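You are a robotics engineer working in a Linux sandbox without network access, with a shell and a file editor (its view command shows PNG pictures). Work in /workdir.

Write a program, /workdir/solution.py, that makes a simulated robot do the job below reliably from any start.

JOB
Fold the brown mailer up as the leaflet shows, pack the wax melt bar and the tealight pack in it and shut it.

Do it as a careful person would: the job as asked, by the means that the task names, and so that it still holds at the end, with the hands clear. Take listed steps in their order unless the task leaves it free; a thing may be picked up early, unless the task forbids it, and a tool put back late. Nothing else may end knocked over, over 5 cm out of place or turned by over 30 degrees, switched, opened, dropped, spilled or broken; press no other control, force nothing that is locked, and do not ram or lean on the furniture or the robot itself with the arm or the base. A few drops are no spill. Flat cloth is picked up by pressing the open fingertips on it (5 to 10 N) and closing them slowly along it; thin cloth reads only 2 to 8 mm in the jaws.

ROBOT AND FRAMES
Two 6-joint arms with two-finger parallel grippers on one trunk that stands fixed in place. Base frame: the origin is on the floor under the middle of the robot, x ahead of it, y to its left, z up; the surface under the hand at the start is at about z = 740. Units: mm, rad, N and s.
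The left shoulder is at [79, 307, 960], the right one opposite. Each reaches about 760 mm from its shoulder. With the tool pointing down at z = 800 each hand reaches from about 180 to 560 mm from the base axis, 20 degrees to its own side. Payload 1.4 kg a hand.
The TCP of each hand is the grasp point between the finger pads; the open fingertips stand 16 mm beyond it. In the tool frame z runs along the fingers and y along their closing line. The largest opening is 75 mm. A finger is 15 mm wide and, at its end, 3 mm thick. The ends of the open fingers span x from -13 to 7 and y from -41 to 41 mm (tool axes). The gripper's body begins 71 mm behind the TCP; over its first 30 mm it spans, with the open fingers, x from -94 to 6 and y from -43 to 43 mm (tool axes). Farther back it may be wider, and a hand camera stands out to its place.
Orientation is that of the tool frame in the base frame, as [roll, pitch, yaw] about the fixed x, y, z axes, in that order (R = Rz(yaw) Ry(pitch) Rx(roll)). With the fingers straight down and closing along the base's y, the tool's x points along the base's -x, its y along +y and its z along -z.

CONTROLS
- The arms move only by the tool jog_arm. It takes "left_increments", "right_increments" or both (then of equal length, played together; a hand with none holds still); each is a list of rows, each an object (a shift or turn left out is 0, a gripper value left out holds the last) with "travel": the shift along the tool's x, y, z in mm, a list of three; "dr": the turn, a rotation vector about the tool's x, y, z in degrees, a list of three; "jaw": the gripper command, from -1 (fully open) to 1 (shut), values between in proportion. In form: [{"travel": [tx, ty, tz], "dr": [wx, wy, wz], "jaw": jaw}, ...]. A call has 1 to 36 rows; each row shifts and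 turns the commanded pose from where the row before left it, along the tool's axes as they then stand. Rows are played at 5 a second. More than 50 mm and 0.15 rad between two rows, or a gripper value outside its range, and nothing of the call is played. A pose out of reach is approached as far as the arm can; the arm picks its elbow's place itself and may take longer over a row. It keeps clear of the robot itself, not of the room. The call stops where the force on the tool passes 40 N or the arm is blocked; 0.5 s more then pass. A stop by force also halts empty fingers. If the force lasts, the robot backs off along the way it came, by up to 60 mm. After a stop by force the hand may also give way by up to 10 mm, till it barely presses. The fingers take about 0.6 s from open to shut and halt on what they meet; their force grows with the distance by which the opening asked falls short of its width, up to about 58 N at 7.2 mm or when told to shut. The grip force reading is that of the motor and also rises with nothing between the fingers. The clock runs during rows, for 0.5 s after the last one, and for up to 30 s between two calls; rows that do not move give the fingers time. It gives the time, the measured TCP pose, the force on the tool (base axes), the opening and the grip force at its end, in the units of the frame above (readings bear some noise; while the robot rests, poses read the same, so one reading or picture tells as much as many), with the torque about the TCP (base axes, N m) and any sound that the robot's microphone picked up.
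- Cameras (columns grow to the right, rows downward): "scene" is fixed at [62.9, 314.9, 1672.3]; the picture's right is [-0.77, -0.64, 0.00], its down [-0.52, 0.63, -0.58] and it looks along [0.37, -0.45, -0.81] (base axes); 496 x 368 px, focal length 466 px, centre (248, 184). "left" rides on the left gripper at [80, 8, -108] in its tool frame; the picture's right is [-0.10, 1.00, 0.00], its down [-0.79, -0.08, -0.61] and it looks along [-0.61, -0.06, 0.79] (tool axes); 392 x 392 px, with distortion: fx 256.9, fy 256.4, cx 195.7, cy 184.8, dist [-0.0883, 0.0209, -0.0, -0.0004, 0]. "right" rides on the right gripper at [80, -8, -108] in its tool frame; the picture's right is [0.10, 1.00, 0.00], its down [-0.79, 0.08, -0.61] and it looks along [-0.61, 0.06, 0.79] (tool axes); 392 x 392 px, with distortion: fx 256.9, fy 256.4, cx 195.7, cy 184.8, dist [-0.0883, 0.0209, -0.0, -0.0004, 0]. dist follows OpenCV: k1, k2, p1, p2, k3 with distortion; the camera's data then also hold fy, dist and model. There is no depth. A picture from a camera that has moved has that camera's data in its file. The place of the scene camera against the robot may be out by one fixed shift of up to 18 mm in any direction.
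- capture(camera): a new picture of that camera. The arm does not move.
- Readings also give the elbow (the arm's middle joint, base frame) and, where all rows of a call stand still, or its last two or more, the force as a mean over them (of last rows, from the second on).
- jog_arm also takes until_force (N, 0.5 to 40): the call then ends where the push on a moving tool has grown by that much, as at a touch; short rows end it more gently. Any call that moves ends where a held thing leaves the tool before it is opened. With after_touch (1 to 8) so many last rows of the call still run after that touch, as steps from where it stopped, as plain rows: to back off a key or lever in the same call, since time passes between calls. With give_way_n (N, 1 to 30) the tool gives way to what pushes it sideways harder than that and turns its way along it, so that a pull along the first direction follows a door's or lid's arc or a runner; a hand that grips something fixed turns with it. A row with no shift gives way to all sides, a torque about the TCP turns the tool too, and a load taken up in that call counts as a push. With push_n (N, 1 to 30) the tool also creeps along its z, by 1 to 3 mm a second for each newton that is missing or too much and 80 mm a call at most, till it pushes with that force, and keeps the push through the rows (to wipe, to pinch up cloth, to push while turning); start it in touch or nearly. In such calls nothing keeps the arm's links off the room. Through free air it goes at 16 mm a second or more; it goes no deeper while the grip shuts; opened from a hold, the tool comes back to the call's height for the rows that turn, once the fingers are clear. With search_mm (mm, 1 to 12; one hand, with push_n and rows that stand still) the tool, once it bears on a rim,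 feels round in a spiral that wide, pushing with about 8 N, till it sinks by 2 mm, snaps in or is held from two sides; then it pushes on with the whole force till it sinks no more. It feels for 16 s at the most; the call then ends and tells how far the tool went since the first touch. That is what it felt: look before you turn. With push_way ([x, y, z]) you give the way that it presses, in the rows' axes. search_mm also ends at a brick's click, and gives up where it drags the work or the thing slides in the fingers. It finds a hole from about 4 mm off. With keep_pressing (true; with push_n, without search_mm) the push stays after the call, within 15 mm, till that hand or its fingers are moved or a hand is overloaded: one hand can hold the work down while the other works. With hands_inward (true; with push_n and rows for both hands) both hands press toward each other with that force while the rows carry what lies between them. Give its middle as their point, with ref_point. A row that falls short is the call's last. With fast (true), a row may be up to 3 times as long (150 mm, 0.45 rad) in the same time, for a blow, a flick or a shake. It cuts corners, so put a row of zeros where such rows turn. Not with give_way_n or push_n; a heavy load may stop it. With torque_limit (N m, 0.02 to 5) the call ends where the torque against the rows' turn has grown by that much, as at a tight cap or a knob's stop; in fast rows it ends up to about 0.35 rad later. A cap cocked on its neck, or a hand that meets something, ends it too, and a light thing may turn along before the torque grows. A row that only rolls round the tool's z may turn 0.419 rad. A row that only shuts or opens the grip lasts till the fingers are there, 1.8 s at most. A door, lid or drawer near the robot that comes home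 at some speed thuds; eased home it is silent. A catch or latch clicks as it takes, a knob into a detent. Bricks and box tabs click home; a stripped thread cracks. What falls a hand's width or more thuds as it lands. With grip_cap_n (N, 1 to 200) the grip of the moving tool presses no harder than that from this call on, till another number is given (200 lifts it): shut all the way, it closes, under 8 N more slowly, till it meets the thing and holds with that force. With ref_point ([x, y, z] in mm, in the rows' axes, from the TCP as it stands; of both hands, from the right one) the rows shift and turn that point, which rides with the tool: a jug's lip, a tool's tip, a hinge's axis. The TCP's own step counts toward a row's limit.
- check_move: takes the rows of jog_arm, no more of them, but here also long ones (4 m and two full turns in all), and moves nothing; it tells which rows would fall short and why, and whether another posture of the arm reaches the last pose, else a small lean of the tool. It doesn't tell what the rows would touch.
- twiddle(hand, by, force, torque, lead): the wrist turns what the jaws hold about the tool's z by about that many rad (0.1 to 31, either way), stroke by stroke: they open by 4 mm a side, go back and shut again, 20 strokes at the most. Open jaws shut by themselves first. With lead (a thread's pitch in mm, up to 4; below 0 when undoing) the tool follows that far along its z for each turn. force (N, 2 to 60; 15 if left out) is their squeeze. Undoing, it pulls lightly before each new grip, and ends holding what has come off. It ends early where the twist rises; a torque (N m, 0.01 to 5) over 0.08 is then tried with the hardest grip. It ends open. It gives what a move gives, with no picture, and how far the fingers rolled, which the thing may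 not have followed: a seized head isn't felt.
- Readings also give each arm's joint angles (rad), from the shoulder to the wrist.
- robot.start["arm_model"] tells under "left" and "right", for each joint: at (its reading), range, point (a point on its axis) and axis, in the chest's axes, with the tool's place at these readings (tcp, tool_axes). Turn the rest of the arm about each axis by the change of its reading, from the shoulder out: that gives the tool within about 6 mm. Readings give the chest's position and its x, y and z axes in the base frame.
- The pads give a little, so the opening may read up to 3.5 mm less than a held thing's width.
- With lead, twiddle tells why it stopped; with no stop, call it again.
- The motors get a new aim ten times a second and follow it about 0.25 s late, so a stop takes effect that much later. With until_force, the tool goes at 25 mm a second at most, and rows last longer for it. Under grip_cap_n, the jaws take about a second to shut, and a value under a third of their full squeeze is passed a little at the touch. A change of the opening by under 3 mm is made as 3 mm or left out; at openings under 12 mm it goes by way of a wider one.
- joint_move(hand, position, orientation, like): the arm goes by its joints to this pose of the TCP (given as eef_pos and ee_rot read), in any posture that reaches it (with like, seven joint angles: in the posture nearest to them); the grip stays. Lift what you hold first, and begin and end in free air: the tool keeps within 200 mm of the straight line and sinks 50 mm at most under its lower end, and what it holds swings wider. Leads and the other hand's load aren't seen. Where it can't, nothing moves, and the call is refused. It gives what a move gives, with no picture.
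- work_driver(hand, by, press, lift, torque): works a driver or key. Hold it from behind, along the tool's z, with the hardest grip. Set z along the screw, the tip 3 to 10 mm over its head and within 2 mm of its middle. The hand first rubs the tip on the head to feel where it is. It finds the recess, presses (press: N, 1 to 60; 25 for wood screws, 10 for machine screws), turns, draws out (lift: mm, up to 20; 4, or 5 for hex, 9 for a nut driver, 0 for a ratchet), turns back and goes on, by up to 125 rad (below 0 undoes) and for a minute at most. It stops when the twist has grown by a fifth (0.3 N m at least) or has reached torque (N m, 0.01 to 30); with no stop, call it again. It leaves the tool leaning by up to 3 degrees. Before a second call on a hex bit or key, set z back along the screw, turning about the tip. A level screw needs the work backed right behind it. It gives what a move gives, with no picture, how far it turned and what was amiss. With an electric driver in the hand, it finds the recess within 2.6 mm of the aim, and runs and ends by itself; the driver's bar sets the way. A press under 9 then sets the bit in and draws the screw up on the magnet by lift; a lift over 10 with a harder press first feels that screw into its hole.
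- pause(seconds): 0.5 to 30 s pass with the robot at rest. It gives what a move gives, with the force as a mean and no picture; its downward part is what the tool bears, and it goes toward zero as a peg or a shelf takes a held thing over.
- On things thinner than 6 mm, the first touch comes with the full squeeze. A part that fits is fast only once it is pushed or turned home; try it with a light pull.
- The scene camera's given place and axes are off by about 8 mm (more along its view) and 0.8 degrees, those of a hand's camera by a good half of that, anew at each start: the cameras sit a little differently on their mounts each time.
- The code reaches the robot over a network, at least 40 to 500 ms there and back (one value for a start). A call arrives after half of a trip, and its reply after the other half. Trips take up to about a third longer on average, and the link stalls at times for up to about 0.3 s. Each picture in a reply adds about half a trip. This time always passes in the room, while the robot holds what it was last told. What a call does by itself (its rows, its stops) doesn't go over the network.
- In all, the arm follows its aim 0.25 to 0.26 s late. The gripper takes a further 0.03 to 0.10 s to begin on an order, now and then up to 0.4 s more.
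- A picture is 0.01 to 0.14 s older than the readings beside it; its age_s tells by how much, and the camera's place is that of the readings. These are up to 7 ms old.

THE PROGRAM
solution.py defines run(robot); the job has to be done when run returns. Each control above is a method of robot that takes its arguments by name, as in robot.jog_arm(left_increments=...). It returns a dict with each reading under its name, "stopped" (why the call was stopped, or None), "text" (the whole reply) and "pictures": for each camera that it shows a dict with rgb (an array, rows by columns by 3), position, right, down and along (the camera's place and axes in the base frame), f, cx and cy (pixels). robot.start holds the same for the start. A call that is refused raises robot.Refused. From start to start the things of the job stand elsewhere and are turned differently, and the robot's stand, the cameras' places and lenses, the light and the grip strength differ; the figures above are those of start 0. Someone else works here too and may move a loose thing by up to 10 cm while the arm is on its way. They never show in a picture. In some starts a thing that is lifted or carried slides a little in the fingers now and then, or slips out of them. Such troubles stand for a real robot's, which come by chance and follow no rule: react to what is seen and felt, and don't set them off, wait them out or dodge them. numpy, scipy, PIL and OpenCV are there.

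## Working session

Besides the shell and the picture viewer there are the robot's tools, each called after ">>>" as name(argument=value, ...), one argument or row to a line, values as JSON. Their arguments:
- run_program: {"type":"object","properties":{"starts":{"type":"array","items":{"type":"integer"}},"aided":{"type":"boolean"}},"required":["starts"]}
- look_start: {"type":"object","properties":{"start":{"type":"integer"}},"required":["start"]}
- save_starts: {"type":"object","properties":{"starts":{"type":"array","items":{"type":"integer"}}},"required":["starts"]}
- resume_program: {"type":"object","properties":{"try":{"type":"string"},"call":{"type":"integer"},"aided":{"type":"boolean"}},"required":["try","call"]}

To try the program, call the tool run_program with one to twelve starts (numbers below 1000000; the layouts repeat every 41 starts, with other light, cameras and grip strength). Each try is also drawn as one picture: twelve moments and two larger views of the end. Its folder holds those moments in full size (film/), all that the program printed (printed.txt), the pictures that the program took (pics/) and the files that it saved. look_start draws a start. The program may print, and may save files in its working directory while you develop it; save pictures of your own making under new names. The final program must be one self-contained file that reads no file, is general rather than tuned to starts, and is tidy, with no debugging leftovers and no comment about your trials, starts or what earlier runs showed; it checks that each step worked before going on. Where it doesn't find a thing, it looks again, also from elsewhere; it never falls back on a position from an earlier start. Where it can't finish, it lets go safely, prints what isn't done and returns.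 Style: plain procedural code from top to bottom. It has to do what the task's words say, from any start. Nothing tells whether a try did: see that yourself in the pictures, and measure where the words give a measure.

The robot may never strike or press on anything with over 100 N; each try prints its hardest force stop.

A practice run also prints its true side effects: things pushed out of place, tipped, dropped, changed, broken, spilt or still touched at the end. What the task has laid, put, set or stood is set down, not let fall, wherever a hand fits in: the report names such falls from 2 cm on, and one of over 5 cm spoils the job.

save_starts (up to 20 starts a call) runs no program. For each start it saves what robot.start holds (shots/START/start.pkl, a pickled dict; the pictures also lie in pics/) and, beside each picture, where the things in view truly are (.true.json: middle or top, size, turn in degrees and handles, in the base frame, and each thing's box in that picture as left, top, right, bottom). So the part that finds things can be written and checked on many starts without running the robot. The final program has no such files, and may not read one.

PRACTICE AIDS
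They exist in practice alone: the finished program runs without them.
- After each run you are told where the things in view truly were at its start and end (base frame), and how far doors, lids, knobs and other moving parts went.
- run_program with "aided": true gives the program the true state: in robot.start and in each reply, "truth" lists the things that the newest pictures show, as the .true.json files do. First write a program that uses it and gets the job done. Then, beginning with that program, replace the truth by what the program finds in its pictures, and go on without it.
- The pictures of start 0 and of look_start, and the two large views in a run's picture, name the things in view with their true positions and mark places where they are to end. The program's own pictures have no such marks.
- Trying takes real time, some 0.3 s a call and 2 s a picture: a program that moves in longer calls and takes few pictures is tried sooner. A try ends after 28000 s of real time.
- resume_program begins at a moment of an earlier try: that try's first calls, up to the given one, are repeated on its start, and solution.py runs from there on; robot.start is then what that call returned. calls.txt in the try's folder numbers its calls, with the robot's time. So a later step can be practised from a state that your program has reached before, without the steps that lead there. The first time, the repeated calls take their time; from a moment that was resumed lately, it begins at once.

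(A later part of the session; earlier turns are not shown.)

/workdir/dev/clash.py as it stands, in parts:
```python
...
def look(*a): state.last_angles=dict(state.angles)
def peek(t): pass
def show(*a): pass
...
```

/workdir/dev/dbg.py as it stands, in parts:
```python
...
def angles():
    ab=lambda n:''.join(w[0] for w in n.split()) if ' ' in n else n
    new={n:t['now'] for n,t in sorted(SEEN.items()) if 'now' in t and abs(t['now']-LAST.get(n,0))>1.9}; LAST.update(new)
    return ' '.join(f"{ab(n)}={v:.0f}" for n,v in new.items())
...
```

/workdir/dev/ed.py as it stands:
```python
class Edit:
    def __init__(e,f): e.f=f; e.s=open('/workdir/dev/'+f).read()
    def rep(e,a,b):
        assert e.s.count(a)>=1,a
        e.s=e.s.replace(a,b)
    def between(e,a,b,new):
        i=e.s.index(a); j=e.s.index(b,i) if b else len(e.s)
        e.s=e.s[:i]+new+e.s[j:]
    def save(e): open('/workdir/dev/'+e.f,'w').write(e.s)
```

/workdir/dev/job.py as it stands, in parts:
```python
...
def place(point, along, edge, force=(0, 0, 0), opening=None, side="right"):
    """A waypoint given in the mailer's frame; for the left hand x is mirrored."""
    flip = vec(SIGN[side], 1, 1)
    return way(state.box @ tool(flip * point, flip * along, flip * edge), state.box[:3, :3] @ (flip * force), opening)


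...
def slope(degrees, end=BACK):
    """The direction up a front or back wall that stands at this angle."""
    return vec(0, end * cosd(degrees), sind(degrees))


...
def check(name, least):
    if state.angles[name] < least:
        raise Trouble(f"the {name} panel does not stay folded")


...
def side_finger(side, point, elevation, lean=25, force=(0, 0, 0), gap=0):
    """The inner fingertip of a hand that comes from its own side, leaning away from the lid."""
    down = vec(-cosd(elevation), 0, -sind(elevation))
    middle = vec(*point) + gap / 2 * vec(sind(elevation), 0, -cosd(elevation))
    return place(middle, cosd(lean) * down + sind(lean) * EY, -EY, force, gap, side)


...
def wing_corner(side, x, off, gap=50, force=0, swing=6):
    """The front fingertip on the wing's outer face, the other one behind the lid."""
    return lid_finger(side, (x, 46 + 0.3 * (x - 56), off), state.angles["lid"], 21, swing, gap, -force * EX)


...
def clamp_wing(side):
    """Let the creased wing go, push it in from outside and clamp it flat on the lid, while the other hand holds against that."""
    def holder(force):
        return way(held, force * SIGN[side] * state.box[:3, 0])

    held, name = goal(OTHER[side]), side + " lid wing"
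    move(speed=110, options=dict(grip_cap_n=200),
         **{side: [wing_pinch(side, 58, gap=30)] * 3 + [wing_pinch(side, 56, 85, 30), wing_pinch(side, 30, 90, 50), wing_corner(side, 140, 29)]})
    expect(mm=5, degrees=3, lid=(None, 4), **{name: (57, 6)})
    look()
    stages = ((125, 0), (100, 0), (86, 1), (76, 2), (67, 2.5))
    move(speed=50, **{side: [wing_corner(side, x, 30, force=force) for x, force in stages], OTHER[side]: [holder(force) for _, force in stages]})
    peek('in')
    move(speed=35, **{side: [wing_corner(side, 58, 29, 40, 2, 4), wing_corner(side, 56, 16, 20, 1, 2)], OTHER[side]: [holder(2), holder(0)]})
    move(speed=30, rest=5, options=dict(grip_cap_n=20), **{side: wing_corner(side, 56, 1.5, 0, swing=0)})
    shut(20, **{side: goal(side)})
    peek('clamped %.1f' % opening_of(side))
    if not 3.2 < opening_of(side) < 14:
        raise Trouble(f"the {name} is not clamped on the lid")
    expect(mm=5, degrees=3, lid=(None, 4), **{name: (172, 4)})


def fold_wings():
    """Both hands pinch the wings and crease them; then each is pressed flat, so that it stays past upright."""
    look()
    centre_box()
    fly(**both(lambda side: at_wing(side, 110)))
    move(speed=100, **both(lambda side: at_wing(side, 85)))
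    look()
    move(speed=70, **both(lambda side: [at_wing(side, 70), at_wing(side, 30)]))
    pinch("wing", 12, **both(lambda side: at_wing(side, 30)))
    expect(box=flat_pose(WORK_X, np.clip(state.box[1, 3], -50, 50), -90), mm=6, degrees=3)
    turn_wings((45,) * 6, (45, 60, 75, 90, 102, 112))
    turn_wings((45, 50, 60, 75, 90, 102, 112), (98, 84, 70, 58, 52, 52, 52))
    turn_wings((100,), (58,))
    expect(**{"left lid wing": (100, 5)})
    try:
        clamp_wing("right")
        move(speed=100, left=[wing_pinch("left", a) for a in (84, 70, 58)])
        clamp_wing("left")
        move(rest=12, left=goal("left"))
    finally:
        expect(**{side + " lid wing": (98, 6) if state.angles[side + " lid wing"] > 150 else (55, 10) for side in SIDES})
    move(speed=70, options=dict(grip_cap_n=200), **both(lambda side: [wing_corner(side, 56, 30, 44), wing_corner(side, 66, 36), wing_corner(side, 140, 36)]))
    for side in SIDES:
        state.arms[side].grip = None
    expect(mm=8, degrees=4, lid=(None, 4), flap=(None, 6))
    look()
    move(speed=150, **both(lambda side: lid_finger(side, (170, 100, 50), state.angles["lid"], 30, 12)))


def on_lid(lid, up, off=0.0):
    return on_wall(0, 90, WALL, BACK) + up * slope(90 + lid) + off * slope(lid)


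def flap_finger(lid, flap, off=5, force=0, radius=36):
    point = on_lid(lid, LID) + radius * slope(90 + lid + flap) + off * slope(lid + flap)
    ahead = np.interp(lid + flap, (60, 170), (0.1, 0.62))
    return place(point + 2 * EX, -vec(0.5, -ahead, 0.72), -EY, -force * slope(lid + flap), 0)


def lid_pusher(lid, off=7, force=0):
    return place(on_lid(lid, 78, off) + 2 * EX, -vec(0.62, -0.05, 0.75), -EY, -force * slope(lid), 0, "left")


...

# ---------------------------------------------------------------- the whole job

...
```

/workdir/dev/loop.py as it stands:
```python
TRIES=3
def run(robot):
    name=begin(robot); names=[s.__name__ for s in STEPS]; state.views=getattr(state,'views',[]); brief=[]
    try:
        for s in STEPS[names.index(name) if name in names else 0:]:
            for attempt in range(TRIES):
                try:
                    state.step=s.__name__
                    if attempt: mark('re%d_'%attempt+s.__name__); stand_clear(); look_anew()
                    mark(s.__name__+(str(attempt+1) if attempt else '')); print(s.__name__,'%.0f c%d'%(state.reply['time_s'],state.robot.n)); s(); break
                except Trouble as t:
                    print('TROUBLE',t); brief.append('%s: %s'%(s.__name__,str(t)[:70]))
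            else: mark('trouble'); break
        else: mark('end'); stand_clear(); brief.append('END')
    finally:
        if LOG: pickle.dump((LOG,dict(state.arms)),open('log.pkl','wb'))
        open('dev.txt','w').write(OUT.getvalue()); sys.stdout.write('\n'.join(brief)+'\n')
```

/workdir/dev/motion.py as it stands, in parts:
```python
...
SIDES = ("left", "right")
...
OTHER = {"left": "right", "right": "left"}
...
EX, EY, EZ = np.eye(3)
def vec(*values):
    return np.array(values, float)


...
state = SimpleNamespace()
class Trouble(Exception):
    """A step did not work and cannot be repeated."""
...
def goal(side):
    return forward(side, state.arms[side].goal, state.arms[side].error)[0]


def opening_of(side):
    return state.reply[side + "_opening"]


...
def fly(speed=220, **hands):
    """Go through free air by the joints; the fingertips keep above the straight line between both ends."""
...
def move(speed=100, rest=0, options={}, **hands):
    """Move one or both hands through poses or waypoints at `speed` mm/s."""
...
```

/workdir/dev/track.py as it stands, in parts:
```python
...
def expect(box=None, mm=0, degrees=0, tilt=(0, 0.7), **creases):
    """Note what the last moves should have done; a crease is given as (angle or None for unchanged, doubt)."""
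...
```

```bash
cd /workdir/dev; python3 - <<'P'
from ed import Edit
e=Edit('job.py')
e.between('    move(speed=35, **{side: [wing_corner(side, 58, 29','def fold_wings','''    move(speed=35, **{side: [wing_corner(side, 56, 29, 42, 2, 4), wing_corner(side, 47, 18, 25, 1, 2)], OTHER[side]: [holder(2), holder(0)]})
    move(speed=20, rest=8, **{side: wing_corner(side, 45, 10.5, 12.2, swing=0)})
    peek('clamped %.1f %.1f' % (opening_of(side), state.reply[side + "_finger_force"]))
    expect(mm=5, degrees=3, lid=(None, 4), **{name: (162, 5)})


''')
e.rep('''        move(rest=12, left=goal("left"))
''','')
e.rep('(98, 6) if state.angles[side + " lid wing"] > 150','(96, 8) if state.angles[side + " lid wing"] > 140')
e.rep('[wing_corner(side, 56, 30, 44), wing_corner(side, 66, 36)','[wing_corner(side, 48, 30, 44), wing_corner(side, 66, 36)')
e.between('def lid_pusher','# ---------------------------------------------------------------- the whole job','''def lid_pusher(lid, off=7, force=0, up=42):
    return place(on_lid(lid, up, off) + 2 * EX, -vec(0.62, -0.05, 0.75), -EY, -force * slope(lid), 0, "left")


def tuck_flap():
    """The right fingertip bends the tuck flap and guides it behind the front wall while the left one brings the lid down."""
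    fly(right=flap_finger(state.angles["lid"], state.angles["flap"], 40), left=side_finger("left", (130, 20, 190), 50))
    look()
    lid, flap = state.angles["lid"], state.angles["flap"]
    rising = [flap_finger(a, flap + (a - lid) / 5, force=1) for a in np.arange(lid + 12, 34, 12)]
    move(speed=60, right=[flap_finger(lid, flap)] + rising)
    lid = max(lid, 30)
    move(speed=100, left=[lid_pusher(lid, 50), lid_pusher(lid, 20)])
    expect(mm=10, degrees=5, lid=(lid - 4, 8), flap=(flap + 8, 8))
    look()
    lid, flap, force = state.angles["lid"], state.angles["flap"], 3.0
    move(speed=40, left=lid_pusher(lid, force=1), right=flap_finger(lid, flap, force=1))
    shares, ahead = (0.25, 0.5, 0.75, 1), max(lid, 42)
    move(speed=40, rest=2, left=[lid_pusher(lid + share * (ahead - lid), force=2.5) for share in shares],
         right=[flap_finger(lid + share * (ahead - lid), flap + share * (114 - flap), force=share * force) for share in shares])
    for _ in range(4):
        expect(mm=5, degrees=3, lid=(ahead, 6), flap=(110, 12))
        look()
        show('right'); show('left')
        if state.angles["flap"] > 108:
            break
        force += np.clip((114 - state.angles["flap"]) / 12, 0, 1.5)
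        move(speed=30, rest=2, left=lid_pusher(ahead, force=2.5), right=flap_finger(ahead, 114, force=force))
    else:
        raise Trouble("the tuck flap does not bend in")
    for a in (max(ahead, 50), 57, 64, 70):
        move(speed=30, left=lid_pusher(a, force=a / 14), right=flap_finger(a, 114 - max(0, a - 57) / 2, force=force, radius=min(36, 86 - a)))
        peek('tuck %d' % a)
    move(speed=60, left=lid_pusher(72, force=5), right=[flap_finger(70, 107, 25, radius=10), flap_finger(66, 112, 80, radius=-30)])
    peek('tucked')


def shut_lid():
    if state.angles["lid"] > 86:
        return
    tuck_flap()
    move(speed=60, left=[lid_pusher(72, 22, up=45), lid_pusher(70, 22, up=78), lid_pusher(72, up=78)])
    peek('moved')
    move(speed=40, rest=15, left=[lid_pusher(a, force=force, up=78) for a, force in ((78, 4), (85, 6), (91, 9))])
    peek('pressed')
    move(speed=60, left=[lid_pusher(90, up=78), lid_pusher(90, 110, up=78)])
    expect(mm=10, degrees=6, lid=(91, 4), flap=(88, 4), **{side + " lid wing": (None, 2) for side in SIDES})
    look()
    check("lid", 86)


''')
e.save()
P
python3 clash.py 0 shut; sed -i 's/TRIES=3/TRIES=2/' loop.py; ./X 092_start12 crease_wings
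```

```text
shut_lid
   [800, 770]  r:finger-flap 0@3/16
   [800, 772]  l:finger-flap 0@9/11,body-flap 14@11/11
   [800, 776]  l:finger-lid 2@2/2
   [800, 778]  l:finger-lid 0@6/10,body-l lid wing 3@8/10 r:finger-flap 0@4/10
   [800, 791]  l:finger-lid 0@3/3 r:finger-flap 5@3/3
   [800, 791]  l:finger-lid 0@2/2 r:finger-flap 5@1/2
   [800, 791]  l:finger-lid 0@2/2,body-l lid wing 11@2/2 r:finger-flap 5@1/2
   [800, 791]  l:finger-lid 0@1/1,body-l lid wing 7@1/1 r:finger-flap 6@1/1
   [800, 793]  l:finger-lid 0@2/9,body-l lid wing 6@1/9
   [801]  l:finger-lid 0@4/8,body-l lid wing 11@1/8
   [803]  l:finger-lid 0@4/19
   [805]  l:finger-flap 0@4/11
resume 092_start12 call 314
```

>>> resume_program(
  try="092_start12",
  call=314,
  aided=true,
)

```text
start 12: the program ran to its end; ended at 762 s after 59 calls; force stops 0; side effects: none; picture: runs/095_start12/film.png
truly, at the start (base frame, mm): brown mailer middle [361.0, -154.0, 741.0], turned -60.0 degrees; wax melt bar middle [349.0, 264.0, 749.0], turned -127.0 degrees; brown mailer inside top [364.0, -152.0, 743.0], turned -60.0 degrees; tealight pack middle [375.0, -413.0, 749.0], turned -87.0 degrees; brown mailer left inner wall middle [268.0, 10.0, 741.0], turned to -0.0 degrees (shut 90.0, open 0.0); brown mailer left wall top middle [285.0, -19.0, 741.0], turned to -0.0 degrees (shut 90.0, open 0.0); brown mailer left outer wall middle [302.0, -50.0, 741.0], turned to -0.0 degrees (shut 90.0, open 0.0); brown mailer left back ear middle [379.0, -20.0, 741.0], turned to 0.0 degrees (shut 90.0, open 0.0); brown mailer left front ear middle [237.0, -101.0, 741.0], turned to -0.0 degrees (shut 90.0, open 0.0); brown mailer right front ear middle [343.0, -288.0, 741.0], turned to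 -0.0 degrees (shut 90.0, open 0.0); brown mailer front wall middle [289.0, -195.0, 741.0], turned to 0.0 degrees (shut 90.0, open 0.0); brown mailer left lid wing middle [454.0, 14.0, 741.0], turned to 0.0 degrees (shut 90.0, open 0.0); brown mailer right outer wall middle [420.0, -259.0, 741.0], turned to -0.0 degrees (shut 90.0, open 0.0); brown mailer right wall top middle [437.0, -289.0, 741.0], turned to -0.0 degrees (shut 90.0, open 0.0); brown mailer right inner wall middle [454.0, -318.0, 741.0], turned to -0.0 degrees (shut 90.0, open 0.0); brown mailer back wall middle [433.0, -113.0, 741.0], turned to -0.0 degrees (shut 90.0, open 0.0)
truly, at the end (base frame, mm): brown mailer middle [408.0, -16.0, 741.0], turned -90.0 degrees; wax melt bar middle [398.0, -12.0, 771.0], turned 90.0 degrees; brown mailer inside top [412.0, -16.0, 743.0], turned -90.0 degrees; tealight pack middle [399.0, -15.0, 752.0], turned -91.0 degrees; brown mailer left lid wing middle [468.0, 64.0, 859.0], turned to 82.5 degrees (shut 90.0, open 0.0); brown mailer right lid wing middle [469.0, -89.0, 859.0], turned to 99.3 degrees (shut 90.0, open 0.0); brown mailer left wall top middle [407.0, 69.0, 805.0], turned to 79.9 degrees (shut 90.0, open 0.0); brown mailer right wall top middle [409.0, -101.0, 805.0], turned to 79.9 degrees (shut 90.0, open 0.0); brown mailer tuck flap middle [501.0, -16.0, 912.0], turned to 61.9 degrees (shut 90.0, open 0.0); brown mailer left inner wall middle [407.0, 65.0, 775.0], turned to 99.3 degrees (shut 90.0, open 0.0); brown mailer lid middle [487.0, -16.0, 846.0], turned to -33.4 degrees (shut 90.0, open 0.0); brown mailer left outer wall middle [407.0, 72.0, 773.0], turned to 89.6 degrees (shut 90.0, open 0.0); brown mailer right inner wall middle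 [409.0, -98.0, 775.0], turned to 99.3 degrees (shut 90.0, open 0.0); brown mailer right outer wall middle [409.0, -105.0, 773.0], turned to 89.6 degrees (shut 90.0, open 0.0); brown mailer front wall middle [356.0, -17.0, 773.0], turned to 89.5 degrees (shut 90.0, open 0.0); brown mailer back wall middle [460.0, -16.0, 773.0], turned to 89.8 degrees (shut 90.0, open 0.0)
truly, parts that move: brown mailer left inner wall turns from 90 (shut) to 0 (open) degrees: -0 at the start, -0 to 99.8 on the way, 99.3 at the end; brown mailer left wall top turns from 90 (shut) to 0 (open) degrees: -0 at the start, -0 to 80.6 on the way, 79.9 at the end; brown mailer left outer wall turns from 90 (shut) to 0 (open) degrees: -0 at the start, -0 to 89.7 on the way, 89.6 at the end; brown mailer left back ear turns from 90 (shut) to 0 (open) degrees: 0 at the start, 0 to 89.5 on the way, 89.5 at the end; brown mailer left front ear turns from 90 (shut) to 0 (open) degrees: -0 at the start, -0 to 89.5 on the way, 89.5 at the end; brown mailer right front ear turns from 90 (shut) to 0 (open) degrees: -0 at the start, -0 to 89.5 on the way, 89.5 at the end; brown mailer front wall turns from 90 (shut) to 0 (open) degrees: 0 at the start, 0 to 89.5 on the way, 89.5 at the end; brown mailer left lid wing turns from 90 (shut) to 0 (open) degrees: 0 at the start, 0 to 163.9 on the way, 82.5 at the end
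fold_wings: the mailer is not to be seen as it should be
fold_wings: a move was stopped: left hand out of reach, approached as far as the a
```

```bash
cd /workdir; cut -c1-150 runs/095*/dev.txt | sed -n '7,60p'
```

```text
  L2 c328 q0.62 [402 7 y-91] llw=100 lid=-37
    .in [406 1 y-89] rlw=126
    .clamped 11.5 1.8 [404 9 y-92 t2] llw=103 rlw=164
  L3 c335 q0.56 [405 19 y-94 t2] llw=58 | d[-2 -8 1]
    .in [405 19 y-94 t2] llw=124 lid=-34
    .clamped 12.2 2.3 [405 19 y-94 t2] llw=164 rlw=168
  L4 c342 q-0.15* [443 -85 y-94 t14] llw=90 lid=-44 rlw=119 | d[0 29 2] | lid~-29 llw~97 rlw~98
TROUBLE the mailer is not to be seen as it should be
IK left miss 0 lean 15 [-0.27, 0.87, 1.0, 1.5, 0.47, -1.38]
IK right miss 0 lean 9 [-0.23, 0.84, 1.11, 1.5, 0.45, -1.39]
  L5 c355 q0.57* [430 -92 y-102] lid=-29 rlw=100
fold_wings 715 c355
  L6 c357 q0.56 [430 -92 y-102] 
  L7 c360 q0.60 [430 -92 y-102] 
  L8 c369 q0.59 [408 -16 y-90] llw=82 lid=-33 | llw~92
STOP left hand out of reach, approached as far as the arm can: row 9 (row 9: the arm would meet the other arm; short by 10.0 mm and 0.087 rad)
STOP left hand out of reach, approached as far as the arm can: row 1 (row 1: the arm would meet the other arm; short by 16.0 mm and 0.105 rad)
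STOP left hand out of reach, approached as far as the arm can: row 1 (row 1: the arm would meet the other arm; short by 14.0 mm and 0.105 rad)
STOP left hand out of reach, approached as far as the arm can: row 1 (row 1: the arm would meet the other arm; short by 13.0 mm and 0.105 rad)
TROUBLE a move was stopped: left hand out of reach, approached as far as the arm can: row 1 (row 1: the arm would meet the other arm; short by 13.0 mm
```

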